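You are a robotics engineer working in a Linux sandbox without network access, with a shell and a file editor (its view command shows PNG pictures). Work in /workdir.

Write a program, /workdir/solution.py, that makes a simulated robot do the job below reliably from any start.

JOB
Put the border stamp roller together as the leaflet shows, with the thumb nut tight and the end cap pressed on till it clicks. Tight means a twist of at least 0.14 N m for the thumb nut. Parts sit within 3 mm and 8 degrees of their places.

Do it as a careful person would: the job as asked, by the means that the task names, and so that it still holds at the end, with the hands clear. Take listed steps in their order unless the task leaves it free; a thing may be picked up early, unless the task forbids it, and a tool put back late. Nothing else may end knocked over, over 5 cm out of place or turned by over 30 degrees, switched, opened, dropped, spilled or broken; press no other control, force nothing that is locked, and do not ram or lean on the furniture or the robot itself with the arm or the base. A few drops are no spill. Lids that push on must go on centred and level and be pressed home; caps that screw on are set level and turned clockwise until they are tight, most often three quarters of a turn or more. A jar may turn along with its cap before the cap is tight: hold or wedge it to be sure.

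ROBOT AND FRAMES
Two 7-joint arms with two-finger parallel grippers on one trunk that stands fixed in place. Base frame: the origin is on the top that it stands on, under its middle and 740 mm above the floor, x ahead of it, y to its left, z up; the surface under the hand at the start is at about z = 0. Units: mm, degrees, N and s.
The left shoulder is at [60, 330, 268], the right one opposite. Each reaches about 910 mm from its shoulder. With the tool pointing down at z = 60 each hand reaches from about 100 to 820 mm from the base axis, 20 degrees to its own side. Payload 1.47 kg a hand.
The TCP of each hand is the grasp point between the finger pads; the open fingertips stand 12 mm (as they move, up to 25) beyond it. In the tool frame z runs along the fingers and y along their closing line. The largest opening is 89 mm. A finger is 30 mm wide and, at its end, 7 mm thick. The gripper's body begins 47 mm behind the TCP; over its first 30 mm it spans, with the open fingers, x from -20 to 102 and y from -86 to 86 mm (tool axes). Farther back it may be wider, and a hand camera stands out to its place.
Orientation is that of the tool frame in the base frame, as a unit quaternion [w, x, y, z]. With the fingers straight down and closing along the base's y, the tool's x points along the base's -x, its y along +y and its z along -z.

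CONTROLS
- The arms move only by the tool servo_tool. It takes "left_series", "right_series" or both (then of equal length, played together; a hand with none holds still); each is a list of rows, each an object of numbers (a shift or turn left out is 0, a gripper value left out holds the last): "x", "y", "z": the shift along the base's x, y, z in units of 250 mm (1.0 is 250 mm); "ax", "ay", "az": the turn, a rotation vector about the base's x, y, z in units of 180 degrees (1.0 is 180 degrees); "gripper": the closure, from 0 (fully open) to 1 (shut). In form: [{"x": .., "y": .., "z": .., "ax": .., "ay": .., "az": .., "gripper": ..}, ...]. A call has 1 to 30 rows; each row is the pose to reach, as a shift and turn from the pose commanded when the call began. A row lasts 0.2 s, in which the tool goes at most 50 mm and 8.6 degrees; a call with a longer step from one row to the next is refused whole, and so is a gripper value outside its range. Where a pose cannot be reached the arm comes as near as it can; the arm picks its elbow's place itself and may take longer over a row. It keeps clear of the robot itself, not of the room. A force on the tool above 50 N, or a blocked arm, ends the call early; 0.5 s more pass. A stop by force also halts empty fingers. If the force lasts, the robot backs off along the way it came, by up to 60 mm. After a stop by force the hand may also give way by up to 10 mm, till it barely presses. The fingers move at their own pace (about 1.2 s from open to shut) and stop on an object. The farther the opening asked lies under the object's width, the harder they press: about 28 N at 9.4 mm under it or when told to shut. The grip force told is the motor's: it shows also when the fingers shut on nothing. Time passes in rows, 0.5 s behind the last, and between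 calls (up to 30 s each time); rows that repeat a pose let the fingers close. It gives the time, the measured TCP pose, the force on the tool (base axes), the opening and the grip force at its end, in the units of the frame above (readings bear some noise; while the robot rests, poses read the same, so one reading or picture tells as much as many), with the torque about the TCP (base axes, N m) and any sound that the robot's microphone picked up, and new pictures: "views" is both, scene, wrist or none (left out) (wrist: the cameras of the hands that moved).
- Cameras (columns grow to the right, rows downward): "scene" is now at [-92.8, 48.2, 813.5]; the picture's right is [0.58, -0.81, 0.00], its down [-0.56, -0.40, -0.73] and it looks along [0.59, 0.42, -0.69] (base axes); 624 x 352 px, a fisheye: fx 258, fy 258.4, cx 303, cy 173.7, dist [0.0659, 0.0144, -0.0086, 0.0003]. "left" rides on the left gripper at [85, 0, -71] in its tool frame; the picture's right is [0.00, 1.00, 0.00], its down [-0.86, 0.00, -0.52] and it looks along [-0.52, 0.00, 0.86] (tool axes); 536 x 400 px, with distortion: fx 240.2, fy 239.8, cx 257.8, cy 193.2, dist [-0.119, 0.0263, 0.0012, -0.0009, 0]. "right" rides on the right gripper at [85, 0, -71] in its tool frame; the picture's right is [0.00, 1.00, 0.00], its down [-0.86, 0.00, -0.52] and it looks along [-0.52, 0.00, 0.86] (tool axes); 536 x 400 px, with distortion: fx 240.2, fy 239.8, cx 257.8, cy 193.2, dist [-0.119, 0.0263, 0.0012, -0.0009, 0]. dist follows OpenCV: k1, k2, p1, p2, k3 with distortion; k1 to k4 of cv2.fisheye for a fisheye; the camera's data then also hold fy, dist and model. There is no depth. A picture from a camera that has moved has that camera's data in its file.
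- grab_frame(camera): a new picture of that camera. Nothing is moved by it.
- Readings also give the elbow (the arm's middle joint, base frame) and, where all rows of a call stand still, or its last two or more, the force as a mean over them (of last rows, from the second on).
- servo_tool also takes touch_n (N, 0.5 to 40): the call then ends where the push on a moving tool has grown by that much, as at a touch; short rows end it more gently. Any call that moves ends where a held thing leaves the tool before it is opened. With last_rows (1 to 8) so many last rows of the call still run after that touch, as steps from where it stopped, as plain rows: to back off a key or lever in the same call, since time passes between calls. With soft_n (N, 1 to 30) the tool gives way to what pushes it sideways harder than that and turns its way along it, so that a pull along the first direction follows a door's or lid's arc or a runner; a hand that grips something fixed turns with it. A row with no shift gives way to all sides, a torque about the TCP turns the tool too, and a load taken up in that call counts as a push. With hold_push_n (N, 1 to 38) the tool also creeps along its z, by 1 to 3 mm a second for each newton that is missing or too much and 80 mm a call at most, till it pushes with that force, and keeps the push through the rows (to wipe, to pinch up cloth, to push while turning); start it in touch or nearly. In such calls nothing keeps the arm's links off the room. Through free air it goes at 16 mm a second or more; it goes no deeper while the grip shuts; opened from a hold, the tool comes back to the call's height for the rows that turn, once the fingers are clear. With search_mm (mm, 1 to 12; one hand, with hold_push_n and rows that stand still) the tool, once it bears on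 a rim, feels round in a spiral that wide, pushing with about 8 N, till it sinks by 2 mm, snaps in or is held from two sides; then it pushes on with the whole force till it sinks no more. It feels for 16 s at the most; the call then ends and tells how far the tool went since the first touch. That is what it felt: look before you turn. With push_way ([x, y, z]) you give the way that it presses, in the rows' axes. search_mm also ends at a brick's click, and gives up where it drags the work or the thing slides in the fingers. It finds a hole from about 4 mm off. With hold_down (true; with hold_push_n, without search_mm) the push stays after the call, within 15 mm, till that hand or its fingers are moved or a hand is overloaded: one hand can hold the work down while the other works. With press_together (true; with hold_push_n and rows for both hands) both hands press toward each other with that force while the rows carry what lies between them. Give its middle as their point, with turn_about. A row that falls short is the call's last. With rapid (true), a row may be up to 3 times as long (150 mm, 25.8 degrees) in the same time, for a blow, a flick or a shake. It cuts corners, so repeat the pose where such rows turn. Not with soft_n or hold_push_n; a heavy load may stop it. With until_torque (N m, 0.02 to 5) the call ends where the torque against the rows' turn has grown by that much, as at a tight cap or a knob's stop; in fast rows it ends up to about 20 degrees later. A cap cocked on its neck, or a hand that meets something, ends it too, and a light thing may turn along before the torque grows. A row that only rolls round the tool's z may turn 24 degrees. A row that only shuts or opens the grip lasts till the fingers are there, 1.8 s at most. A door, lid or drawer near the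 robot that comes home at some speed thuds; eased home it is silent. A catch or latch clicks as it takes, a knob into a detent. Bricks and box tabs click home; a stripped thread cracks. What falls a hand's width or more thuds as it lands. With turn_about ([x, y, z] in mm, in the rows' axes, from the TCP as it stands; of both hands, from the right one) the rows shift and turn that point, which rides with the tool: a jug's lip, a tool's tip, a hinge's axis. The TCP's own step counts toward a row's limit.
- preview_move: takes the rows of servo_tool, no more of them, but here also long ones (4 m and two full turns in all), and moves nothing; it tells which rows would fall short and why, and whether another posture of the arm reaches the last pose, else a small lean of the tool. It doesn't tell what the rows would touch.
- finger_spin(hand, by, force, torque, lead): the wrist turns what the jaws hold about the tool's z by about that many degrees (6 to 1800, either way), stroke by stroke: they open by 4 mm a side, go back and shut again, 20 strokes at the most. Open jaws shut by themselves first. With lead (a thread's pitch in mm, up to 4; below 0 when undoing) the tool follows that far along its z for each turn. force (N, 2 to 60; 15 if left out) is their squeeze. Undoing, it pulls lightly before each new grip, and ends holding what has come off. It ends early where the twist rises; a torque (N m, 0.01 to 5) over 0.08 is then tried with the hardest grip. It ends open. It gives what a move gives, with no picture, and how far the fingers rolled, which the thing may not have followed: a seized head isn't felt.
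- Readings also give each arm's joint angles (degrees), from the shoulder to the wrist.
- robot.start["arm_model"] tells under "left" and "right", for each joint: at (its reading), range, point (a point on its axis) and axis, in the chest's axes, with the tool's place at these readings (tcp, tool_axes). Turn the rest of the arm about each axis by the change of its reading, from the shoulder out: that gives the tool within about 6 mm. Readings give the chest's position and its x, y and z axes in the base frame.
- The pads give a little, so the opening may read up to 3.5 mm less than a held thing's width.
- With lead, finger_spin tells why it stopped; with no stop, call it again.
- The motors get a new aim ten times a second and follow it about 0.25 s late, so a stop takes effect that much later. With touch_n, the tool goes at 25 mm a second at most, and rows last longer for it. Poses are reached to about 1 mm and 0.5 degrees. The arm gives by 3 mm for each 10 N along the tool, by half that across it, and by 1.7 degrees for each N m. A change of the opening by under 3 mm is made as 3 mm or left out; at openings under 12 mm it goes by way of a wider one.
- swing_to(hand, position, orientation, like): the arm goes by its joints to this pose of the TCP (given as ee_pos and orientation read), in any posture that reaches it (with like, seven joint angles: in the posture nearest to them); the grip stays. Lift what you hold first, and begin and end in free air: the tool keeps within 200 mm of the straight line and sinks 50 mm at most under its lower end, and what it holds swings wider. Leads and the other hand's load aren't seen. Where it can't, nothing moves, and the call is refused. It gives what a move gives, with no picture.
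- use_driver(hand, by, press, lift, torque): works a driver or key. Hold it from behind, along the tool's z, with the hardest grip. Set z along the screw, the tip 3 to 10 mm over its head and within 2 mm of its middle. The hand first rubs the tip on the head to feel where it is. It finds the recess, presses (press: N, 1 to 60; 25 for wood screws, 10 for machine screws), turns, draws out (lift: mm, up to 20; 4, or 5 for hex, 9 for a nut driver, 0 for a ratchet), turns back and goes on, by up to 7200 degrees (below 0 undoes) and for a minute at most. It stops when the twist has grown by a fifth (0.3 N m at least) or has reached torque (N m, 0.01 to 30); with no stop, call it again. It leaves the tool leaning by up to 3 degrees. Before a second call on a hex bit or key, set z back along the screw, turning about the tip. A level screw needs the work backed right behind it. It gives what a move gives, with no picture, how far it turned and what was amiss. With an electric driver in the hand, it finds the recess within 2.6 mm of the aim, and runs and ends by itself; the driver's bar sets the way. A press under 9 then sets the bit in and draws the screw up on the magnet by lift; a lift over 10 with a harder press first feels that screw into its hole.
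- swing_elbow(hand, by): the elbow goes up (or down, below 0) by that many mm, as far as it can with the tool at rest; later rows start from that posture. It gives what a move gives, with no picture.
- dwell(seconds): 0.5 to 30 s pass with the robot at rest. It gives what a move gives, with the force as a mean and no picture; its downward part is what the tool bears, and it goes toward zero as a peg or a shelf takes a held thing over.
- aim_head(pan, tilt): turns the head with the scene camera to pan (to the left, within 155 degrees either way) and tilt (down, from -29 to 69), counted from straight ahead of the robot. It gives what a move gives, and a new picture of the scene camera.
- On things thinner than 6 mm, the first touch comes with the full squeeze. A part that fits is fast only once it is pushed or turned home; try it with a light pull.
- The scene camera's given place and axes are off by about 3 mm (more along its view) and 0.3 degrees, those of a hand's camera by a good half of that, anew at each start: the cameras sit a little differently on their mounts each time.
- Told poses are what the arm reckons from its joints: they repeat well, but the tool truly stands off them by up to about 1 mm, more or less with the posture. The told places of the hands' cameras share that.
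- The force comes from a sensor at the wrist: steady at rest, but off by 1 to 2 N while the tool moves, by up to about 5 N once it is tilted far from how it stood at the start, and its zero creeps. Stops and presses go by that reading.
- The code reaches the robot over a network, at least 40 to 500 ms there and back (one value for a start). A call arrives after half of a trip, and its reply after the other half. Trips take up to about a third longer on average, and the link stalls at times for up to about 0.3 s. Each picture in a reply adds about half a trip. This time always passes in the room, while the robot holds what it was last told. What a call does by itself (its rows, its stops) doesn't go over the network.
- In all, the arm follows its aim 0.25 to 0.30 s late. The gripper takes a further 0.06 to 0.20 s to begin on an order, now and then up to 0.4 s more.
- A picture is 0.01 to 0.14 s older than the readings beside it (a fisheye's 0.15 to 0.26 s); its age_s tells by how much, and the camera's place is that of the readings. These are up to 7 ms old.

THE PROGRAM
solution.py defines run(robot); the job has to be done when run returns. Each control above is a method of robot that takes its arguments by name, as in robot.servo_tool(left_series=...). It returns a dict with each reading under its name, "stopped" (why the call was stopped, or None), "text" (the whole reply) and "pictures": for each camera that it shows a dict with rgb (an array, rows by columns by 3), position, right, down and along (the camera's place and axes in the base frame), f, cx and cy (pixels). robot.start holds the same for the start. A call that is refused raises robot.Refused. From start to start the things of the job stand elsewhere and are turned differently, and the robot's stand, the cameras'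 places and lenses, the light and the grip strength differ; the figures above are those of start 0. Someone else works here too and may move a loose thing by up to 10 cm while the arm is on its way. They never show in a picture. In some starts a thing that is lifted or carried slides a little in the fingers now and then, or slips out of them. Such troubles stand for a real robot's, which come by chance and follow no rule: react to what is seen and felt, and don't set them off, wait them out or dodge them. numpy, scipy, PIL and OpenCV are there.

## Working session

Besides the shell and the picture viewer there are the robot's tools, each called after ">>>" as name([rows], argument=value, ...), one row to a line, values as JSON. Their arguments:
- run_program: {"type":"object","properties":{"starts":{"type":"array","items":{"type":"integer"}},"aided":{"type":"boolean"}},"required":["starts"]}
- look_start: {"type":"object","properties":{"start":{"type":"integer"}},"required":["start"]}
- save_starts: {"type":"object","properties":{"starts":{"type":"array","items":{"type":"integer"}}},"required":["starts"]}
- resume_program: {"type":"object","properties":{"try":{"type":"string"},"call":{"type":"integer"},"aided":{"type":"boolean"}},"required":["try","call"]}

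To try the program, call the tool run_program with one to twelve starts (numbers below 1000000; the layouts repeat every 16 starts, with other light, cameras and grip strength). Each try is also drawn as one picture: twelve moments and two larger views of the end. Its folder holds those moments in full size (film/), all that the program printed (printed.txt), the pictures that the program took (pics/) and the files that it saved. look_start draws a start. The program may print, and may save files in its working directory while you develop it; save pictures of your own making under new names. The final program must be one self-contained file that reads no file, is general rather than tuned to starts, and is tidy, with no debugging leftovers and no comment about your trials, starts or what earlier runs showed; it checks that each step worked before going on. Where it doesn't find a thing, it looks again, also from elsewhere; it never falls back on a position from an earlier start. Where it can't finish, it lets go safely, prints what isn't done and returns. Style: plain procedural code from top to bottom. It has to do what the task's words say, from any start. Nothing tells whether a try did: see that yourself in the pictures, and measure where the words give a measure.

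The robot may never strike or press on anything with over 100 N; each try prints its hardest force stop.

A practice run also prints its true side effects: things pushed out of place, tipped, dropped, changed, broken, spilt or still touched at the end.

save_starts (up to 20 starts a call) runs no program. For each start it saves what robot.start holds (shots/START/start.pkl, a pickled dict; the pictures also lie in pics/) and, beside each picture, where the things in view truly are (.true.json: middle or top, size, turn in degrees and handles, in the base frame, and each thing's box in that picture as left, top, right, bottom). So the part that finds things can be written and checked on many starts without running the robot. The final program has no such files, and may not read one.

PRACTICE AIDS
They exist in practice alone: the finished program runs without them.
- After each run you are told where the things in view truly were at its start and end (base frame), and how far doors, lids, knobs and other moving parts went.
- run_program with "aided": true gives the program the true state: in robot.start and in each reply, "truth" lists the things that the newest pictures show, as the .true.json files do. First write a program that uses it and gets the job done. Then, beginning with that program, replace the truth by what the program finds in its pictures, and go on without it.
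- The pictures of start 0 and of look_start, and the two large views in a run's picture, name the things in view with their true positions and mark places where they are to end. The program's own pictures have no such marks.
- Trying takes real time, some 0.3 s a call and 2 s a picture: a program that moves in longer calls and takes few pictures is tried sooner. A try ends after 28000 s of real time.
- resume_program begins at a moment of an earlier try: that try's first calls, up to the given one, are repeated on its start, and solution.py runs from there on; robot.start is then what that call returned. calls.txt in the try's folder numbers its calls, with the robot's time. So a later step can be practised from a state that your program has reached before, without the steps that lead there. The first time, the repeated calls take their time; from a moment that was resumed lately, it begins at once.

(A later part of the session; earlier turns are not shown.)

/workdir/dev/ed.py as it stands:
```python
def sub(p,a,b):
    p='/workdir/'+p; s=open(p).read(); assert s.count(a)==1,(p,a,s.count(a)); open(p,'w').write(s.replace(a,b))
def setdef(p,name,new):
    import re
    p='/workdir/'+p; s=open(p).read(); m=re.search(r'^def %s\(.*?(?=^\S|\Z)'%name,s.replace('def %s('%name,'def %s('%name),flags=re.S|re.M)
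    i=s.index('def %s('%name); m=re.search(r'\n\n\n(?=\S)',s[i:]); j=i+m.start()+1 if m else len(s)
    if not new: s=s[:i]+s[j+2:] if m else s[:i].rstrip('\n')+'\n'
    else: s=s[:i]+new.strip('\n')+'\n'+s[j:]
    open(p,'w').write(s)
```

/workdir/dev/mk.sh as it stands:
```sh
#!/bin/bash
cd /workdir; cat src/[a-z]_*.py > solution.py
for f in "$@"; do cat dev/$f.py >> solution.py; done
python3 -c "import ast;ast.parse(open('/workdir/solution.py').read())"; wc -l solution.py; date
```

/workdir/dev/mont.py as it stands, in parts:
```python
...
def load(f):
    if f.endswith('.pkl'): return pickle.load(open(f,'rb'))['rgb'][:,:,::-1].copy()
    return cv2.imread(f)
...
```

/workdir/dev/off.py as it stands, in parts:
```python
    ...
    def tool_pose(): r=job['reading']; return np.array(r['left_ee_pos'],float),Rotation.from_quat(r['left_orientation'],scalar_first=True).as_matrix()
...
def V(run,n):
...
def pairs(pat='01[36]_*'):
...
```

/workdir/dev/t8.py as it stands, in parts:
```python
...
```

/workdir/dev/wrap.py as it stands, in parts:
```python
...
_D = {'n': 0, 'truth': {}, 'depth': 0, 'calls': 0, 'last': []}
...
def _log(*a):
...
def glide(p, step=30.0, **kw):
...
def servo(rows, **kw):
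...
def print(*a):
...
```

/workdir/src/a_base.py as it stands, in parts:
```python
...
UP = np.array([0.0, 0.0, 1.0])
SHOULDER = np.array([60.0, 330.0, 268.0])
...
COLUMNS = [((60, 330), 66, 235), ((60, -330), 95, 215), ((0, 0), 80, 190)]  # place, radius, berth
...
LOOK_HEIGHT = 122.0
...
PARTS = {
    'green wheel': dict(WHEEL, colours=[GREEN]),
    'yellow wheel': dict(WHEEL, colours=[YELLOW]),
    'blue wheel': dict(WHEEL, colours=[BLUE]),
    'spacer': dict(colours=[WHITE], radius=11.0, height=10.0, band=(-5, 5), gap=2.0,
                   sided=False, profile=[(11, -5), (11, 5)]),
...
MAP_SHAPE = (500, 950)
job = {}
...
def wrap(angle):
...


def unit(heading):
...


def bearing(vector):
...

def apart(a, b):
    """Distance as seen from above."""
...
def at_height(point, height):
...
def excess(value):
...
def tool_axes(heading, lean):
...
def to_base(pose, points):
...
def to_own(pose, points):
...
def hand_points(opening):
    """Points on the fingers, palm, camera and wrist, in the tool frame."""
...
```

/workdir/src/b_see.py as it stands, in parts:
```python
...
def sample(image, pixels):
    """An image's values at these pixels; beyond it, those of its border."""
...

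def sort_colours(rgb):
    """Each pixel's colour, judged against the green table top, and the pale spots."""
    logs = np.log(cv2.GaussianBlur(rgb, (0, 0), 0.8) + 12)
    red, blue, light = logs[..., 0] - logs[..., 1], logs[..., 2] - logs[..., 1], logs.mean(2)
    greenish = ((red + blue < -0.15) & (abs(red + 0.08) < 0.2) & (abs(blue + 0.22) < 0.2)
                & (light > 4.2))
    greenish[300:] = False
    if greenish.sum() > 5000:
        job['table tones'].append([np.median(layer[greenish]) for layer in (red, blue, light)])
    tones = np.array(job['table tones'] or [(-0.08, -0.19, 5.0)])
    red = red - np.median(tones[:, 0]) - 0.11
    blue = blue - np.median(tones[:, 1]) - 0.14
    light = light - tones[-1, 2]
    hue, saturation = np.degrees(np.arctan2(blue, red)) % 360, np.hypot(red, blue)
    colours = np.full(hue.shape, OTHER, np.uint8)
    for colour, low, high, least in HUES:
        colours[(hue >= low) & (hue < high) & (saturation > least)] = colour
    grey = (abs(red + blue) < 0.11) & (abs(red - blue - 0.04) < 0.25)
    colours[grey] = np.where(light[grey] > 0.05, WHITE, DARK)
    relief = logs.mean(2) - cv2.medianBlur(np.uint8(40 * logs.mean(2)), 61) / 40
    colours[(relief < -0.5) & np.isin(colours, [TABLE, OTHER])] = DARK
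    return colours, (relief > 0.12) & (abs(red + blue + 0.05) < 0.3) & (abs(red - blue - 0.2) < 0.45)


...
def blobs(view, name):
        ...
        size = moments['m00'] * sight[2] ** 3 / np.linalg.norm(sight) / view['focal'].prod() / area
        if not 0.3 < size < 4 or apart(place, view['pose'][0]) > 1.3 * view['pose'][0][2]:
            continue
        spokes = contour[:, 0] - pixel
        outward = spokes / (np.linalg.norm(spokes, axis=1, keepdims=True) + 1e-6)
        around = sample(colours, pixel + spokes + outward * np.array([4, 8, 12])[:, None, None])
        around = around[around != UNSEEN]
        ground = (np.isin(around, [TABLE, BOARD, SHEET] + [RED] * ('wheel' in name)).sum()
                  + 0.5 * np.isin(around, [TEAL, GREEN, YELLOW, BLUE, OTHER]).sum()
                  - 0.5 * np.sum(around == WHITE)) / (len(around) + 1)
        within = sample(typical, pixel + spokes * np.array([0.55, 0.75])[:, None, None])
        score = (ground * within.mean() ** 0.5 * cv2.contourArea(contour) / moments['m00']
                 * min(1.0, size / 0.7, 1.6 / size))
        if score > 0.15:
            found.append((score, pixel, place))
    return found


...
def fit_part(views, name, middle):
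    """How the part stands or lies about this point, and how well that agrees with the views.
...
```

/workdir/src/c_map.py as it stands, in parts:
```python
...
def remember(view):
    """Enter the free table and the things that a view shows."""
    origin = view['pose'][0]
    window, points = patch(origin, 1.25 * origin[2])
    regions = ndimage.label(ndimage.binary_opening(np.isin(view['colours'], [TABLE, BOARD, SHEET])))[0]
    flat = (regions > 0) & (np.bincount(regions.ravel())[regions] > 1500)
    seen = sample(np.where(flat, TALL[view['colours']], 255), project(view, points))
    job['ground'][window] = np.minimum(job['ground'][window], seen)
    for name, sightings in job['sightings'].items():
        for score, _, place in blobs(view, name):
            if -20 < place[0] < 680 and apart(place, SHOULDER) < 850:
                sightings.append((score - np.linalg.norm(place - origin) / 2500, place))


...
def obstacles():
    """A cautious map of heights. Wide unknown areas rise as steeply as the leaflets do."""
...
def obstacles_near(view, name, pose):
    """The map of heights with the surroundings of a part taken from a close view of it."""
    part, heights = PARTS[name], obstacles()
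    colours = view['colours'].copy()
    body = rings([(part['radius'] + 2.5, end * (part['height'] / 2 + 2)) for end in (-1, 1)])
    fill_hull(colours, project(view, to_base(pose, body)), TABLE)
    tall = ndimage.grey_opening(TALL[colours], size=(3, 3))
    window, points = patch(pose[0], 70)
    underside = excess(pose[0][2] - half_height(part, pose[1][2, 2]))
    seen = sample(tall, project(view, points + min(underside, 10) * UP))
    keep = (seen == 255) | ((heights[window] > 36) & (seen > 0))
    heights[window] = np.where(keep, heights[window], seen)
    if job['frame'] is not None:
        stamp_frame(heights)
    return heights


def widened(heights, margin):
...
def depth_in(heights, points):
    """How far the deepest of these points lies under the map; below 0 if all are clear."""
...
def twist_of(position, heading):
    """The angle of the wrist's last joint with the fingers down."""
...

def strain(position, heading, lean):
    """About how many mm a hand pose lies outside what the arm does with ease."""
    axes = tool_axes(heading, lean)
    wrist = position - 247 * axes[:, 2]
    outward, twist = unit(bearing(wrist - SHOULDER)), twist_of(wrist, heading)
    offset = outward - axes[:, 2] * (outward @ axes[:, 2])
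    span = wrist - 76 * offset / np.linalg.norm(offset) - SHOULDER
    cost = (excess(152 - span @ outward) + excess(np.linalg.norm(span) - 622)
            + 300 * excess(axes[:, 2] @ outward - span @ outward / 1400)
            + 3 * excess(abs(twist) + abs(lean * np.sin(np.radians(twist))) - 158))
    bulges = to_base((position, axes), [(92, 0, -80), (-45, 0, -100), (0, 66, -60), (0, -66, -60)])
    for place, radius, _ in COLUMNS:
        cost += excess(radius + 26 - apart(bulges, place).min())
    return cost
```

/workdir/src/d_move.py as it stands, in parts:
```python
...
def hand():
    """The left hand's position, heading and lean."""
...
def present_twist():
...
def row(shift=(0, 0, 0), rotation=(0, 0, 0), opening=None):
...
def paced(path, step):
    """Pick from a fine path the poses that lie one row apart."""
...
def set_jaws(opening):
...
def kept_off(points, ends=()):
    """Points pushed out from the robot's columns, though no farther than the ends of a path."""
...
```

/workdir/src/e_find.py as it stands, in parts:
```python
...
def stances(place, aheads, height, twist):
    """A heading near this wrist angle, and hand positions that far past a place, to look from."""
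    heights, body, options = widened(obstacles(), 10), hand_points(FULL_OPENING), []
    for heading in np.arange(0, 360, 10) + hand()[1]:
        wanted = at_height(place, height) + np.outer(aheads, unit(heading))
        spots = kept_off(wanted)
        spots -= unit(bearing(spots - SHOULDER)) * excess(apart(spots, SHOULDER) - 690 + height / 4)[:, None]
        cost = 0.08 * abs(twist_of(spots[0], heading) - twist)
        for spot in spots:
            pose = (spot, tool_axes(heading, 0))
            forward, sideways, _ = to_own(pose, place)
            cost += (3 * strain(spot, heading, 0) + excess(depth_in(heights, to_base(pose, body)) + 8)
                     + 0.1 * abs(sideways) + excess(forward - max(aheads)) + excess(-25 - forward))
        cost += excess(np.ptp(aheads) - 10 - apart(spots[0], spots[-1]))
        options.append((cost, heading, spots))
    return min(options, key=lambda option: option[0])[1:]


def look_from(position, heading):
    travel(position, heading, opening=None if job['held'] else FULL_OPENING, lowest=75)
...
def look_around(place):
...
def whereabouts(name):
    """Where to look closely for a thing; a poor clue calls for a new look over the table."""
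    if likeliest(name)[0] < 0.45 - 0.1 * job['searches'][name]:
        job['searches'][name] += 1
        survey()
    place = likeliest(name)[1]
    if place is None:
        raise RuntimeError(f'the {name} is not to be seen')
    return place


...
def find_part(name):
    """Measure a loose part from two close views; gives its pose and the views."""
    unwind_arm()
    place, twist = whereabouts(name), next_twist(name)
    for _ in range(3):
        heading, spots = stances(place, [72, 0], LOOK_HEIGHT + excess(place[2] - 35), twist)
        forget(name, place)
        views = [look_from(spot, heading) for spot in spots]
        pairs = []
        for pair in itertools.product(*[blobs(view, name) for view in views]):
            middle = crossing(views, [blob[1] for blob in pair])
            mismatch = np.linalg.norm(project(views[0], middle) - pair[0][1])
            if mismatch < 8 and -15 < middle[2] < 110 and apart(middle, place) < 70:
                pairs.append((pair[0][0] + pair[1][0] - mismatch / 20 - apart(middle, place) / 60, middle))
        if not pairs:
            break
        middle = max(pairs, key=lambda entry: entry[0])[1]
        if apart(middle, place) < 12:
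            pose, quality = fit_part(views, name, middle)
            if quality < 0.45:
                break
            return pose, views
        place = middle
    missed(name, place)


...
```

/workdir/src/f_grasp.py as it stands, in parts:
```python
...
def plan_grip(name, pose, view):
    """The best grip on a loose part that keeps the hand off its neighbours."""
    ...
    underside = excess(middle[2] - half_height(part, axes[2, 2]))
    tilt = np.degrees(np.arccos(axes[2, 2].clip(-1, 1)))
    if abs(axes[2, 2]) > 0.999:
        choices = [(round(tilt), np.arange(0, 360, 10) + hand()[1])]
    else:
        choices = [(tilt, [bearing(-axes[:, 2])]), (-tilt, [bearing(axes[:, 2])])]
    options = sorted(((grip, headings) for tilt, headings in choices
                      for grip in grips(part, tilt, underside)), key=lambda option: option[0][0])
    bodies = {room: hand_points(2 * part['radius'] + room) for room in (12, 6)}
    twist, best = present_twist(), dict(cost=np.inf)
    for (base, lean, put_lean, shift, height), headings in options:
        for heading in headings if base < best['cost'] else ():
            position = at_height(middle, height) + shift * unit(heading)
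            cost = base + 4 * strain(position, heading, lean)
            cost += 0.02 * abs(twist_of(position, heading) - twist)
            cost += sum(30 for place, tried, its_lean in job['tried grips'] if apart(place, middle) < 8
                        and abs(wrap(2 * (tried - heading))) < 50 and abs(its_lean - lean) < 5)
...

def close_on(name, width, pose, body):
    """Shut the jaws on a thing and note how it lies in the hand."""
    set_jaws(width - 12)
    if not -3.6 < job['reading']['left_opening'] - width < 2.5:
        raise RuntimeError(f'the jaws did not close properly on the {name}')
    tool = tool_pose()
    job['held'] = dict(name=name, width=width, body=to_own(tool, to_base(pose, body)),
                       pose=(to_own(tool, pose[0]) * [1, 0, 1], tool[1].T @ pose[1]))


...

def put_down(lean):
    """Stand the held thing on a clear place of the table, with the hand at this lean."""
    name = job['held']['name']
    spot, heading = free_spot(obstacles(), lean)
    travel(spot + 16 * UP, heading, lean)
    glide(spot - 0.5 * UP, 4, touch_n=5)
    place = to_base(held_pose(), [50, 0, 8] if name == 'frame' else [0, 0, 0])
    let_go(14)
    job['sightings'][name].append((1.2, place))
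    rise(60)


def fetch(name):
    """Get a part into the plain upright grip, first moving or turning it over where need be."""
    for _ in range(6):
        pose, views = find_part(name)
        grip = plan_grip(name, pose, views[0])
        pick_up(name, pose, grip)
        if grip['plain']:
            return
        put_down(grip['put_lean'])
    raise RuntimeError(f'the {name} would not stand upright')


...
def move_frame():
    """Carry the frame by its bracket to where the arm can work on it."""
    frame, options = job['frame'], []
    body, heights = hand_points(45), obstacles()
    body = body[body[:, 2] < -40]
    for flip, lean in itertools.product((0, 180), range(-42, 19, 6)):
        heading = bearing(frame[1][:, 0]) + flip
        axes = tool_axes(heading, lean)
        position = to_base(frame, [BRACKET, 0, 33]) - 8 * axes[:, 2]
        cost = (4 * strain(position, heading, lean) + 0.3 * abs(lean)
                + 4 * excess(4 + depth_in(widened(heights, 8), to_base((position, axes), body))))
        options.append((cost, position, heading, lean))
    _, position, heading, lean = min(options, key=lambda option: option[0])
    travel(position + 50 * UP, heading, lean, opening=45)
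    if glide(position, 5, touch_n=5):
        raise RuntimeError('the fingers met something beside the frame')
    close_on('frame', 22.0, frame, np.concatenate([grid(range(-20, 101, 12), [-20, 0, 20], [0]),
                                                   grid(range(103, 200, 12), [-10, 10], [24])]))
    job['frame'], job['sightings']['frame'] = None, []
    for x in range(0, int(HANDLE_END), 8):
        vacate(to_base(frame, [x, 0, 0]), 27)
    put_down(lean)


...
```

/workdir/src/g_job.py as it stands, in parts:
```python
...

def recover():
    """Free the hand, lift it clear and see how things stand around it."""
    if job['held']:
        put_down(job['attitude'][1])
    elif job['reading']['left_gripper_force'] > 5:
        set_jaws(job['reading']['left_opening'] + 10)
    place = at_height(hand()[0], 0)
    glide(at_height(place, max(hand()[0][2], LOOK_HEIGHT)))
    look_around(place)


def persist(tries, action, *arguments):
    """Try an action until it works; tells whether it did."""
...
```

View /tmp/m.png

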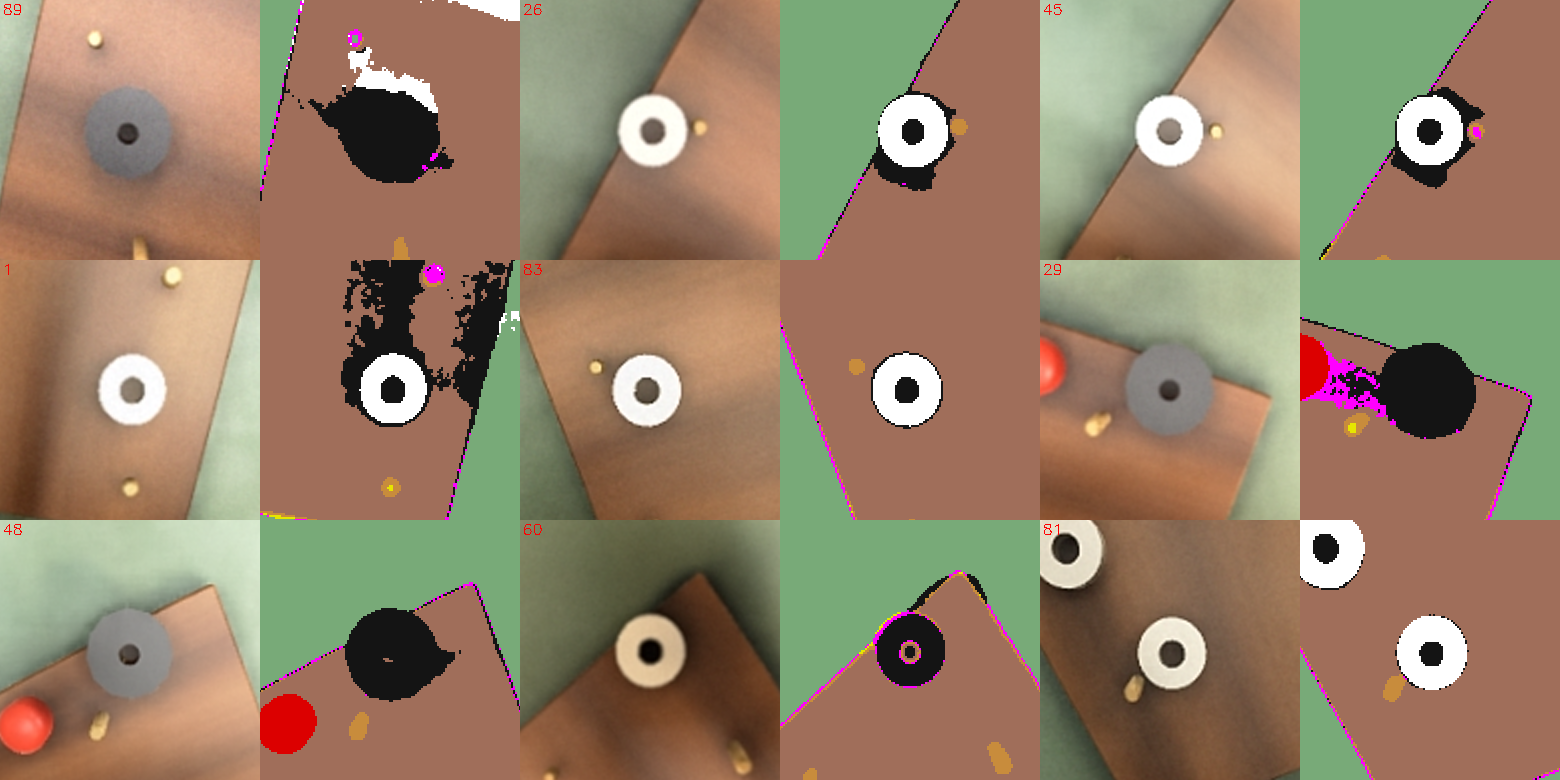

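```bash
cd /workdir && python3 - <<'E'
exec(open('dev/ed.py').read())
B='src/b_see.py'; C='src/c_map.py'; D='src/d_move.py'; F='src/f_grasp.py'; G='src/g_job.py'; E_='src/e_find.py'
sub(B,"def sort_colours(rgb):",'''def surroundings(layer):
    return cv2.medianBlur(np.uint8(np.clip(50 * layer + 128.5, 0, 255)), 61) / 50 - 2.56


def sort_colours(rgb):''')
sub(B,"""    relief = logs.mean(2) - cv2.medianBlur(np.uint8(40 * logs.mean(2)), 61) / 40
    colours[(relief < -0.5) & np.isin(colours, [TABLE, OTHER])] = DARK
    return colours, (relief > 0.12) & (abs(red + blue + 0.05) < 0.3) & (abs(red - blue - 0.2) < 0.45)
""","""    relief, warmth = light - surroundings(light), red - blue
    pale = (relief > 0.12) & (abs(red + blue + 0.05) < 0.3) & (abs(warmth - 0.2) < 0.45)
    glare = (cv2.blur(1.0 * (colours == BOARD), (61, 61)) > 0.25) & (warmth > 0.35 * surroundings(warmth))
    colours[(relief < -0.5) & np.isin(colours, [TABLE, OTHER])] = DARK
    colours[glare & (warmth > 0.08) & (abs(relief) < 0.3) & (colours >= WHITE)] = BOARD
    return colours, pale
""")
sub(B,"[TEAL, GREEN, YELLOW, BLUE, OTHER]","[TEAL, GREEN, YELLOW, BLUE, NAVY, OTHER]")
sub(B,"""        if score > 0.15:
""","""        if name == 'spacer' and sample(typical, pixel):
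            score *= 0.75
        if score > 0.15:
""")
sub(C,"""            if -20 < place[0] < 680 and apart(place, SHOULDER) < 850:
""","""            beside_robot = all(apart(place, column) > radius for column, radius, _ in COLUMNS)
            if beside_robot and -20 < place[0] < 680 and apart(place, SHOULDER) < 850:
""")
sub(E_,"< 0.45 - 0.1 *","< 0.35 - 0.1 *")
sub(C,"(part['radius'] + 2.5, end * (part['height'] / 2 + 2))","(part['radius'] + 1.5, end * (part['height'] / 2 + 1.5))")
setdef(C,'strain','''
def strain(position, heading, lean):
    """About how many mm a hand pose lies outside what the arm does with ease, elbow up."""
    axes = tool_axes(heading, lean)
    fingers, forearm = axes[:, 2], unit(bearing(position - SHOULDER)) - UP
    for _ in range(4):
        offset = forearm - fingers * (forearm @ fingers)
        wrist = position - 247 * fingers - 76 * offset / (np.linalg.norm(offset) + 1e-9)
        reach, span = apart(wrist, SHOULDER), np.linalg.norm(wrist - SHOULDER)
        slope = (np.arctan2(wrist[2] - SHOULDER[2], reach) - np.radians(12.75)
                 - np.arccos(np.clip((span ** 2 + 351 ** 2 - 298 ** 2) / (702 * span), -1, 1)))
        forearm = np.cos(slope) * unit(bearing(wrist - SHOULDER)) + np.sin(slope) * UP
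    bend = np.degrees(np.arccos(np.clip(forearm @ fingers, -1, 1)))
    cost = (excess(152 - reach) + excess(span - 622) + 3 * excess(22 - bend)
            + 100 * excess(-offset @ unit(bearing(position - SHOULDER)))
            + 3 * excess(abs(bearing(offset @ axes)) - 158 - abs(lean) / 8))
    bulges = to_base((position, axes), [(92, 0, -80), (-45, 0, -100), (0, 66, -60), (0, -66, -60)])
    for place, radius, _ in COLUMNS:
        cost += excess(radius + 26 - apart(bulges, place).min())
        cost += excess(radius + 60 - apart([wrist, position - 247 * fingers], place).min()) * (lean != 0)
    return cost
''')
setdef(D,'follow','''
def rows_through(path, start):
    return [row(stop[:3] - start[0],
                Rotation.from_matrix(tool_axes(*stop[3:]) @ start[1].T).as_rotvec(degrees=True))
            for stop in path]


def reachable(path):
    """Whether the arm could go through these hand poses from where it stands."""
    picks = np.unique(np.linspace(len(path) - 1, 0, 16).astype(int))
    reply = job['robot'].preview_move(left_series=rows_through(np.array(path)[picks], tool_pose()))
    return 'short by' not in reply['text']


def follow(path, **options):
    """Go through hand poses, one a row; tells whether the hand touched something on the way."""
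    start = tool_pose()
    for first in range(0, len(path), 21):
        piece = path[first:first + 21]
        if servo(rows_through(piece, start), **options):
            if not options:
                raise RuntimeError('the hand was stopped on its way')
            return True
        start = (piece[-1][:3], tool_axes(*piece[-1][3:]))
    return False
''')
setdef(D,'travel','''
def route(position, heading, lean, opening=None, lowest=0.0):
    """The way up, across and down to a hand pose, or to as near above it as the map allows.

    The fingers point straight down on the way across, unless the frame has to be kept level.
    """
    (origin, old_heading, old_lean), held = hand(), job['held']
    clock = np.linspace(-0.2, 1.2, 141)
    share = clock.clip(0, 1)
    points = kept_off(origin + share[:, None] * (position - origin), (origin, position))
    sweep = np.unwrap(bearing(points - SHOULDER), period=360)
    headings = old_heading + sweep - sweep[0] + share * (twist_of(position, heading) - present_twist())
    between = lean if held and held['name'] == 'frame' else 0.0
    leans = np.interp(clock, [-0.2, 0, 1, 1.2], [old_lean, between, between, lean])
    path = np.column_stack([points, headings, leans])

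    body = [hand_points(job['reading']['left_opening'])]
    body += [hand_points(opening)] if opening is not None else []
    body += [held['body']] if held else []
    body, heights = np.concatenate(body), np.maximum(widened(obstacles(), 10), lowest)
    needed = [stop[2] + 8 + depth_in(heights, to_base((stop[:3], tool_axes(*stop[3:])), body))
              for stop in path]
    first, last = path[0].copy(), path[-1].copy()
    last[2] = max(position[2], needed[-1])
    path[:, 2] = np.maximum(path[:, 2], max(needed))
    stops = list(paced(path, 35 if held else 44))
    if path[0, 2] > first[2] + 4:
        stops = [*paced(np.array([first, path[0]]), 30), path[0]] + stops
    if path[-1, 2] > last[2] + 0.5:
        stops += [path[-1], *paced(np.array([path[-1], last]), 30)]
    return stops


def travel(position, heading, lean=0.0, opening=None, lowest=0.0):
    stops = route(position, heading, lean, opening, lowest)
    if not reachable(stops):
        raise RuntimeError('the arm cannot reach its aim')
    if opening is not None and abs(opening - job['reading']['left_opening']) > 2:
        set_jaws(opening)
    try:
        follow(stops)
    finally:
        job['attitude'] = hand()[1:]
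    turned = abs(wrap(job['attitude'][0] - heading)) + abs(job['attitude'][1] - lean)
    if np.linalg.norm(hand()[0] - stops[-1][:3]) > 6 or turned > 4:
        raise RuntimeError('the arm fell short of its aim')
    job['attitude'] = (heading, lean)
''')
setdef(D,'unwind_arm','''
def unwind_arm(limit):
    """Bring the arm back to its plain posture if a rolling joint has wandered past the limit."""
    joints = job['reading']['left_joint angles']
    if max(abs(joints[2]), abs(joints[4]) - abs(hand()[2])) > limit:
        twist = np.clip(present_twist(), -120, 120)
        position, heading = at_height(SHOULDER + 290 * unit(-20), 280), 160 + twist
        stops = route(position, heading, 0.0)
        if reachable(stops):
            follow(stops)
        x, y, z, w = Rotation.from_matrix(tool_axes(heading, 0)).as_quat().tolist()
        job['reading'] = job['robot'].swing_to(hand='left', position=position.tolist(),
                                               orientation=[w, x, y, z],
                                               like=[20, -40, 0, 140, 0, 80, float(twist)])
        job['attitude'] = hand()[1:]
''')
sub(E_,"unwind_arm()","unwind_arm(70)")
# put-down lean rides with the held thing
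sub(F,"def close_on(name, width, pose, body):","def close_on(name, width, pose, body, put_lean):")
sub(F,"dict(name=name, width=width, body=to_own(tool, to_base(pose, body)),","dict(name=name, width=width, put_lean=put_lean,\n                       body=to_own(tool, to_base(pose, body)),")
sub(F,"close_on(name, width, pose, body)\n","close_on(name, width, pose, body, grip['put_lean'])\n")
sub(F,"[-10, 10], [24])]))","[-10, 10], [24])]), lean)")
sub(F,"        put_down(grip['put_lean'])","        put_down()")
sub(F,"    put_down(lean)\n","    put_down()\n")
sub(F,'''def put_down(lean):
    """Stand the held thing on a clear place of the table, with the hand at this lean."""
    name = job['held']['name']
''','''def put_down():
    """Stand the held thing on a clear place of the table."""
    name, lean = job['held']['name'], job['held']['put_lean']
''')
sub(F,"""    return min(options, key=lambda option: option[0])[1:]


def let_go""","""    refused = []
    for _, spot, heading in sorted(options, key=lambda option: option[0]):
        if all(apart(spot, other) + abs(wrap(heading - way)) > 60 for other, way in refused):
            stops = route(spot + 16 * UP, heading, lean)
            if reachable(stops + [np.append(spot, stops[-1][3:])]):
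                return spot, heading
            refused.append((spot, heading))
    raise RuntimeError(f"there is no place for the {held['name']}")


def let_go""")
sub(F,"bodies = {room: hand_points(2 * part['radius'] + room) for room in (12, 6)}","""shut = hand_points(2 * part['radius'] + 1)
    bodies = {room: np.concatenate([shut[shut[:, 2] > 0], hand_points(2 * part['radius'] + room)])
              for room in (12, 6)}""")
setdef(G,'recover','''
def recover():
    """Free the hand, lift it clear and see how things stand around it."""
    if not job['held'] and job['reading']['left_gripper_force'] > 5:
        set_jaws(job['reading']['left_opening'] + 10)
    place = at_height(hand()[0], 0)
    glide(at_height(place, max(hand()[0][2], LOOK_HEIGHT)))
    unwind_arm(60)
    if job['held']:
        put_down()
    look_around(place)
''')
sub('dev/wrap.py',"""            else:
                odd =""","""            elif k == 'preview_move':
                if _D.setdefault('pv', 0) < 1 or 'short' in r['text']: _log('PREVIEW', len(kw['left_series']), r['text'][:330].replace('\\n', ' | '))
                _D['pv'] += 1
            else:
                odd =""")
E
cd dev; python3 t6.py 'thumb nut' spacer | tail -4;  python3 t8.py '01[36]_*' | cut -c1-150; cat > t9.py <<'E'
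exec(open('/workdir/dev/off.py').read())
P=pickle.load(open('/workdir/dev/pairs.pkl','rb'))
for i,(r,n,name,t) in enumerate(P):
    names=['frame',*PARTS]; job.update({'ground': np.zeros(MAP_SHAPE, np.uint8),'sightings': {name: [] for name in names}, 'misses': {name: [] for name in names},'tried grips':[]})
    views=[V(r,n),V(r,n+1)]; pose,q=fit_part(views,name,np.array(t['centre'])+[0,0,2]); t0=time.time(); g=plan_grip(name,pose,views[0])
    if g['cost']>8: print(i,r[-2:],name,t['centre'],t['tilt'],'c%.0f l%d/%d room%d %s z%.0f %.1fs'%(g['cost'],g['lean'],g['put_lean'],g['room'],g['plain'],g['position'][2],time.time()-t0))
E
python3 t9.py
```

```text
73 thumb nut true tilt 0 yaw -135.0 fit 0 @0 [-2.43  0.3  -0.5 ] q0.76 blobs 0.89 0.81
spacer 46 [0.79 0.87 0.99 0.53 0.83 0.96]
thumb nut 18 [0.71 0.74 0.85 0.58 0.65 0.96]
23.968046188354492
_start1 []
start15 []
_start3 ['frame [0.51] false 0.00 None', 'blue wheel [0.5] false 0.00 None']
_start6 []
start17 []
start19 ['frame [0.51] false 0.00 None']
start20 ['blue wheel [0.41] false 0.00 None']
start23 []
start25 ['blue wheel [0.55] false 0.00 None']
start26 ['blue wheel [0.53] false 0.00 None']
start27 ['blue wheel [0.53] false 0.00 None']
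start29 ['blue wheel [0.46] false 0.00 None']
start30 ['blue wheel [0.52] false 0.00 None']
start31 []
start32 ['frame [0.56] false 0.38 (268.0, -77.0)', 'blue wheel [0.49] false 0.00 None']
start44 []
17 15 blue wheel [310.0, 281.0, 7.0] 0 c21 l0/0 room12 True z24 0.1s
19 15 ink roller [277.0, -141.0, 14.0] 90 c30 l32/-57 room12 False z31 0.1s
20 15 ink roller [277.0, -141.0, 14.0] 90 c30 l32/-57 room12 False z31 0.1s
31 t3 end cap [332.0, 76.0, 19.0] 0 c11 l0/0 room12 True z37 0.1s
32 t6 green wheel [225.0, 152.0, 7.0] 0 c18 l0/0 room12 True z24 0.1s
37 t6 thumb nut [414.0, -96.0, 14.0] 90 c70 l0/0 room12 False z37 0.2s
40 17 spacer [385.0, -55.0, 5.0] 180 c27 l0/0 room12 False z27 0.2s
44 17 thumb nut [471.0, 82.0, 14.0] 90 c176 l32/-57 room12 False z31 0.5s
47 19 spacer [288.0, -121.0, 10.0] 90 c51 l32/-57 room12 False z31 0.1s
51 20 spacer [411.0, 47.0, 5.0] 0 c11 l0/0 room12 True z27 0.1s
57 23 thumb nut [356.0, -235.0, 14.0] 90 c71 l0/0 room12 False z37 0.2s
59 23 end cap [286.0, 89.0, 9.0] 90 c45 l-58/32 room12 False z28 0.1s
61 25 spacer [320.0, 31.0, 5.0] 0 c11 l0/0 room12 True z27 0.1s
63 25 spacer [354.0, -85.0, 20.0] 90 c80 l-58/32 room12 False z43 0.2s
69 27 spacer [424.0, 297.0, 5.0] 180 c10 l0/0 room12 True z27 0.1s
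71 27 spacer [326.0, -70.0, 15.0] 180 c11 l0/0 room12 True z37 0.1s
77 30 spacer [509.0, 428.0, 5.0] 0 c26 l0/0 room12 False z27 0.2s
81 31 spacer [393.0, -36.0, 15.0] 180 c10 l0/0 room12 True z37 0.1s
91 44 end cap [179.0, -104.0, 9.0] 90 c68 l0/0 room12 False z27 0.1s
```

```bash
cd /workdir && python3 - <<'E'
exec(open('dev/ed.py').read())
sub('src/c_map.py',"3 * excess(22 - bend)","3 * excess(min(22, 6 + abs(lean)) - bend)")
E
dev/mk.sh wrap
```

```text
1503 solution.py
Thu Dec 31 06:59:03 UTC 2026
```

>>> run_program(starts=[1,3,6,13], aided=true)

```text
start 1: the program ran to its end; ended at 485 s after 445 calls; force stops 0; side effects: none; picture: runs/017_start1/film.png
truly, at the start (base frame, mm): roller frame middle [259.0, 107.0, 40.0], turned -64.0 degrees; green stamp wheel middle [391.0, 151.0, 7.0], turned -151.0 degrees; spacer middle [484.0, -181.0, 15.0], turned 54.0 degrees; yellow stamp wheel middle [348.0, -45.0, 7.0], turned 4.0 degrees; spacer middle [362.0, -160.0, 15.0], turned 19.0 degrees; blue stamp wheel middle [471.0, 123.0, 7.0], turned -99.0 degrees; ink roller middle [230.0, -113.0, 31.0], turned 74.0 degrees; thumb nut middle [395.0, 70.0, 9.0], turned 153.0 degrees; peg board middle [416.0, -156.0, 18.0], turned -85.0 degrees; leaflet middle [631.0, 30.0, 133.0], turned -90.0 degrees; project board middle [337.0, -450.0, 6.0], turned -90.0 degrees
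truly, at the end (base frame, mm): roller frame middle [258.0, 107.0, 40.0], turned -64.0 degrees; green stamp wheel middle [297.0, 27.0, 13.0], turned -108.0 degrees; spacer middle [484.0, -181.0, 15.0], turned 54.0 degrees; yellow stamp wheel middle [348.0, -45.0, 7.0], turned 4.0 degrees; spacer middle [325.0, 131.0, 5.0], turned 19.0 degrees; blue stamp wheel middle [471.0, 123.0, 7.0], turned -99.0 degrees; ink roller middle [230.0, -113.0, 31.0], turned 74.0 degrees; thumb nut middle [395.0, 70.0, 9.0], turned 153.0 degrees; end cap middle [151.0, 5.0, 9.0], turned 114.0 degrees; project board middle [337.0, -450.0, 6.0], turned -90.0 degrees; peg board middle [416.0, -156.0, 18.0], turned -85.0 degrees; leaflet middle [631.0, 30.0, 133.0], turned -90.0 degrees
Setback: the arm cannot reach its aim.
Setback: the spacer has shifted in the fingers.
Setback: the spacer has shifted in the fingers.
Setback: the spacer has shifted in the fingers.
Setback: the spacer has shifted in the fingers.
Setback: the spacer has shifted in the fingers.
Setback: the spacer has shifted in the fingers.
Setback: the spacer has shifted in the fingers.
Setback: the spacer has shifted in the fingers.
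Setback: the spacer has shifted in the fingers.
Setback: the spacer has shifted in the fingers.
Setback: the spacer has shifted in the fingers.
Setback: the spacer has shifted in the fingers.
Not done: fitting the spacer, fitting the yellow wheel, fitting the spacer, fitting the blue wheel, fitting the thumb nut, fitting the ink roller, fitting the end cap, tightening the thumb nut, pressing the end cap on.

start 3: the program ran to its end; ended at 410 s after 446 calls; force stops 0; side effects: none; picture: runs/017_start3/film.png
truly, at the start (base frame, mm): roller frame middle [231.0, 255.0, 40.0], turned -125.0 degrees; green stamp wheel middle [423.0, 227.0, 7.0], turned -131.0 degrees; spacer middle [256.0, 109.0, 15.0], turned 175.0 degrees; yellow stamp wheel middle [437.0, 394.0, 7.0], turned -167.0 degrees; spacer middle [249.0, -155.0, 5.0], turned -143.0 degrees; blue stamp wheel middle [462.0, -61.0, 7.0], turned -166.0 degrees; ink roller middle [489.0, 26.0, 31.0], turned 46.0 degrees; thumb nut middle [328.0, 26.0, 19.0], turned 27.0 degrees; end cap middle [330.0, 71.0, 19.0], turned 109.0 degrees; peg board middle [256.0, 60.0, 18.0], turned -101.0 degrees; leaflet middle [633.0, 111.0, 133.0], turned -90.0 degrees; project board middle [337.0, -350.0, 6.0], turned -90.0 degrees
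truly, at the end (base frame, mm): roller frame middle [298.0, 252.0, 40.0], turned -80.0 degrees; green stamp wheel middle [313.0, 165.0, 13.0], turned -132.0 degrees; spacer middle [256.0, 109.0, 15.0], turned 175.0 degrees; yellow stamp wheel middle [437.0, 394.0, 7.0], turned -167.0 degrees; spacer middle [370.0, 250.0, 5.0], turned 78.0 degrees; blue stamp wheel middle [462.0, -61.0, 7.0], turned -166.0 degrees; ink roller middle [489.0, 26.0, 31.0], turned 46.0 degrees; thumb nut middle [328.0, 26.0, 19.0], turned 27.0 degrees; peg board middle [256.0, 60.0, 18.0], turned -101.0 degrees; project board middle [337.0, -350.0, 6.0], turned -90.0 degrees; leaflet middle [633.0, 111.0, 133.0], turned -90.0 degrees
Setback: the arm cannot reach its aim.
Setback: the spacer has shifted in the fingers.
Setback: the spacer has shifted in the fingers.
Setback: the spacer has shifted in the fingers.
Setback: the spacer has shifted in the fingers.
Setback: the spacer has shifted in the fingers.
Setback: the spacer has shifted in the fingers.
Setback: the spacer has shifted in the fingers.
Setback: the spacer is no longer where it was.
Setback: the spacer has shifted in the fingers.
Setback: the spacer has shifted in the fingers.
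Setback: the spacer has shifted in the fingers.
Setback: the spacer has shifted in the fingers.
Not done: fitting the spacer, fitting the yellow wheel, fitting the spacer, fitting the blue wheel, fitting the thumb nut, fitting the ink roller, fitting the end cap, tightening the thumb nut, pressing the end cap on.

start 6: the program ran to its end; ended at 79 s after 99 calls; force stops 0; side effects: none; picture: runs/017_start6/film.png
truly, at the start (base frame, mm): roller frame middle [207.0, -51.0, 40.0], turned 176.0 degrees; green stamp wheel middle [225.0, 152.0, 7.0], turned -43.0 degrees; spacer middle [409.0, 140.0, 5.0], turned -4.0 degrees; yellow stamp wheel middle [444.0, 66.0, 7.0], turned -83.0 degrees; spacer middle [236.0, -177.0, 5.0], turned -152.0 degrees; blue stamp wheel middle [331.0, 94.0, 7.0], turned 105.0 degrees; ink roller middle [318.0, 18.0, 31.0], turned 82.0 degrees; thumb nut middle [414.0, -96.0, 14.0], turned 5.0 degrees; end cap middle [201.0, -226.0, 9.0], turned -38.0 degrees; peg board middle [368.0, -169.0, 18.0], turned -89.0 degrees; leaflet middle [631.0, 30.0, 133.0], turned -90.0 degrees; project board middle [337.0, -450.0, 6.0], turned -90.0 degrees
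truly, at the end (base frame, mm): roller frame middle [207.0, -51.0, 40.0], turned 176.0 degrees; green stamp wheel middle [225.0, 152.0, 7.0], turned -43.0 degrees; yellow stamp wheel middle [444.0, 66.0, 7.0], turned -83.0 degrees; spacer middle [236.0, -177.0, 5.0], turned -152.0 degrees; blue stamp wheel middle [331.0, 94.0, 7.0], turned 105.0 degrees; ink roller middle [318.0, 18.0, 31.0], turned 82.0 degrees; end cap middle [201.0, -226.0, 9.0], turned -38.0 degrees; project board middle [337.0, -450.0, 6.0], turned -90.0 degrees; peg board middle [368.0, -169.0, 18.0], turned -89.0 degrees
Setback: the arm cannot reach its aim.
Setback: the arm cannot reach its aim.
Setback: the arm cannot reach its aim.
Setback: the arm cannot reach its aim.
Setback: the arm cannot reach its aim.
Setback: the arm cannot reach its aim.
Setback: the arm cannot reach its aim.
Setback: the arm cannot reach its aim.
Setback: the arm cannot reach its aim.
Setback: the arm cannot reach its aim.
Setback: the arm cannot reach its aim.
Setback: the arm cannot reach its aim.
Not done: fitting the green wheel, fitting the spacer, fitting the yellow wheel, fitting the spacer, fitting the blue wheel, fitting the thumb nut, fitting the ink roller, fitting the end cap, tightening the thumb nut, pressing the end cap on.

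start 13: the program ran to its end; ended at 1278 s after 1158 calls; force stops 0; side effects: none; picture: runs/017_start13/film.png
truly, at the start (base frame, mm): roller frame middle [249.0, 573.0, 40.0], turned -36.0 degrees; green stamp wheel middle [438.0, 405.0, 7.0], turned 120.0 degrees; spacer middle [463.0, 200.0, 5.0], turned -178.0 degrees; yellow stamp wheel middle [415.0, 648.0, 7.0], turned -177.0 degrees; spacer middle [308.0, 394.0, 5.0], turned -171.0 degrees; blue stamp wheel middle [441.0, 565.0, 7.0], turned -96.0 degrees; ink roller middle [211.0, 179.0, 31.0], turned -101.0 degrees; thumb nut middle [263.0, 251.0, 19.0], turned -21.0 degrees; end cap middle [365.0, 453.0, 9.0], turned 124.0 degrees; leaflet middle [631.0, -170.0, 133.0], turned -90.0 degrees; project board middle [337.0, -50.0, 6.0], turned -90.0 degrees; leaflet middle [629.0, 452.0, 133.0], turned -91.0 degrees; peg board middle [347.0, 250.0, 18.0], turned -90.0 degrees
truly, at the end (base frame, mm): roller frame middle [258.0, 587.0, 40.0], turned -54.0 degrees; green stamp wheel middle [310.0, 514.0, 13.0], turned 134.0 degrees; yellow stamp wheel middle [310.0, 514.0, 37.0], turned 165.0 degrees; blue stamp wheel middle [310.0, 514.0, 61.0], turned -103.0 degrees; ink roller middle [325.0, 610.0, 31.0], turned -177.0 degrees; thumb nut middle [310.0, 514.0, 77.0], turned 22.0 degrees; end cap middle [365.0, 453.0, 9.0], turned 124.0 degrees; leaflet middle [629.0, 452.0, 133.0], turned -91.0 degrees; peg board middle [347.0, 250.0, 18.0], turned -90.0 degrees
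Setback: the arm cannot reach its aim.
Setback: the arm cannot reach its aim.
Setback: the arm cannot reach its aim.
Setback: the arm cannot reach its aim.
Setback: the ink roller does not sit in its place.
Setback: the ink roller does not sit in its place.
Setback: the ink roller does not sit in its place.
Setback: the ink roller does not sit in its place.
Setback: the ink roller does not sit in its place.
Setback: the ink roller does not sit in its place.
Setback: the ink roller does not sit in its place.
Setback: the ink roller is no longer where it was.
Setback: the ink roller does not sit in its place.
Setback: the ink roller does not sit in its place.
Setback: the ink roller does not sit in its place.
Setback: the arm cannot reach its aim.
Not done: fitting the ink roller, fitting the end cap, pressing the end cap on.
```

```bash
cd /workdir; for s in 1 6 13; do grep -A1 PREVIEW runs/017_start$s/log.txt | grep -v "^--" | head -6 | cut -c1-330; done; echo; grep -h slide_in runs/017_start{1,13}/log.txt | cut -c1-70 | sed -n '1,4p;14,22p'
```

```text
   2.3 #2   PREVIEW 16 every row is in reach
  20.5 #19 survey ()  -> None   
  30.4 #29 PREVIEW 16 left hand would fall short: row 16 (row 16: the arm would meet the robot's body; short by 0.0 mm and 46.0 degrees; another posture of the arm reaches the last pose)
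  30.4 #29 PRINT Setback: the arm cannot reach its aim. ([391.8 149.1 69.7] -118.15 -0.02) F[0.3 0.0 0.4] Tz0.00 w88.7 J[3, 0, 26, 147, 0, 33, 90]
   3.0 #2   PREVIEW 16 every row is in reach
  20.2 #19 survey ()  -> None   
  43.8 #39 PREVIEW 16 left hand would fall short: row 15, 16 (row 15: the arm would meet the robot's body; short by 0.0 mm and 24.0 degrees; another posture of the arm reaches the last pose)
  43.8 #39 PRINT Setback: the arm cannot reach its aim. ([179.5 -65.5 172.1] -170.94 -0.25) F[0.6 -0.5 -0.2] Tz-0.01 w88.9 J[31, -9, 41, 134, 7, 53, 77]
  47.5 #44 PREVIEW 16 left hand would fall short: row 15, 16 (row 15: the arm would meet the robot's body; short by 0.0 mm and 24.0 degrees; another posture of the arm reaches the last pose)
  47.5 #44 PRINT Setback: the arm cannot reach its aim. ([174.2 -74.5 240.0] -171.28 -0.25) F[0.3 -0.5 -0.3] Tz0.00 w88.9 J[31, -13, 40, 125, 9, 65, 76]
   4.0 #2   PREVIEW 16 left hand would fall short: row 13, 14, 15, 16 (row 13: the arm would meet the robot's body; short by 15.0 mm and 158.0 degrees; another posture of the arm reaches the last pose)
   4.0 #2 survey () RAISED RuntimeError('the arm cannot reach its aim') ([350.2 536.9 343.4] 0.11 -0.00) F[0.1 0.0 -0.1] Tz-0.01 w88.9 J[-56, -25, 16, 121, 7, 83, 138]
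  32.0 #40 PREVIEW 16 left hand would fall short: row 16 (row 16: joint 7 at its end (1 is at the shoulder); short by 0.0 mm and 41.0 degrees; another posture of the arm reaches the last pose)
  32.0 #40 PRINT Setback: the arm cannot reach its aim. ([437.3 402.2 70.3] -78.88 -0.09) F[-0.1 -0.1 -0.2] Tz0.00 w88.9 J[-27, 0, 16, 146, 0, 34, 91]
  41.2 #54 PREVIEW 16 left hand would fall short: row 16 (row 16: joint 7 at its end (1 is at the shoulder); short by 0.0 mm and 41.0 degrees; another posture of the arm reaches the last pose)
  41.2 #54 PRINT Setback: the arm cannot reach its aim. ([437.3 403.4 70.3] -78.72 0.12) F[-0.2 0.0 -0.1] Tz0.00 w88.9 J[-25, 0, 14, 146, 0, 33, 90]

  70.0 #68 slide_in_hand (V20)  -> (-0.43 0.92)   
 104.1 #96 slide_in_hand (V26)  -> (7.78 0.52)   
 138.3 #129 slide_in_hand (V32)  -> (0.61 0.13)   
 169.4 #159 slide_in_hand (V38)  -> (0.90 0.13)   
  79.9 #107 slide_in_hand (V31)  -> (-0.47 0.83)   
 108.9 #135 slide_in_hand (V37)  -> (-0.20 0.27)   
 135.2 #165 slide_in_hand (V43)  -> (-0.36 0.78)   
 166.8 #195 slide_in_hand (V49)  -> (-0.66 0.28)   
 201.6 #227 slide_in_hand (V55)  -> (0.07 0.75)   
 253.2 #282 slide_in_hand (V66)  -> (0.22 0.45)   
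 398.7 #368 slide_in_hand (V77)  -> (0.03 0.87)   
 462.9 #442 slide_in_hand (V96)  -> (-0.61 1.00)   
 525.1 #510 slide_in_hand (V114)  -> (-0.49 0.96)   
```

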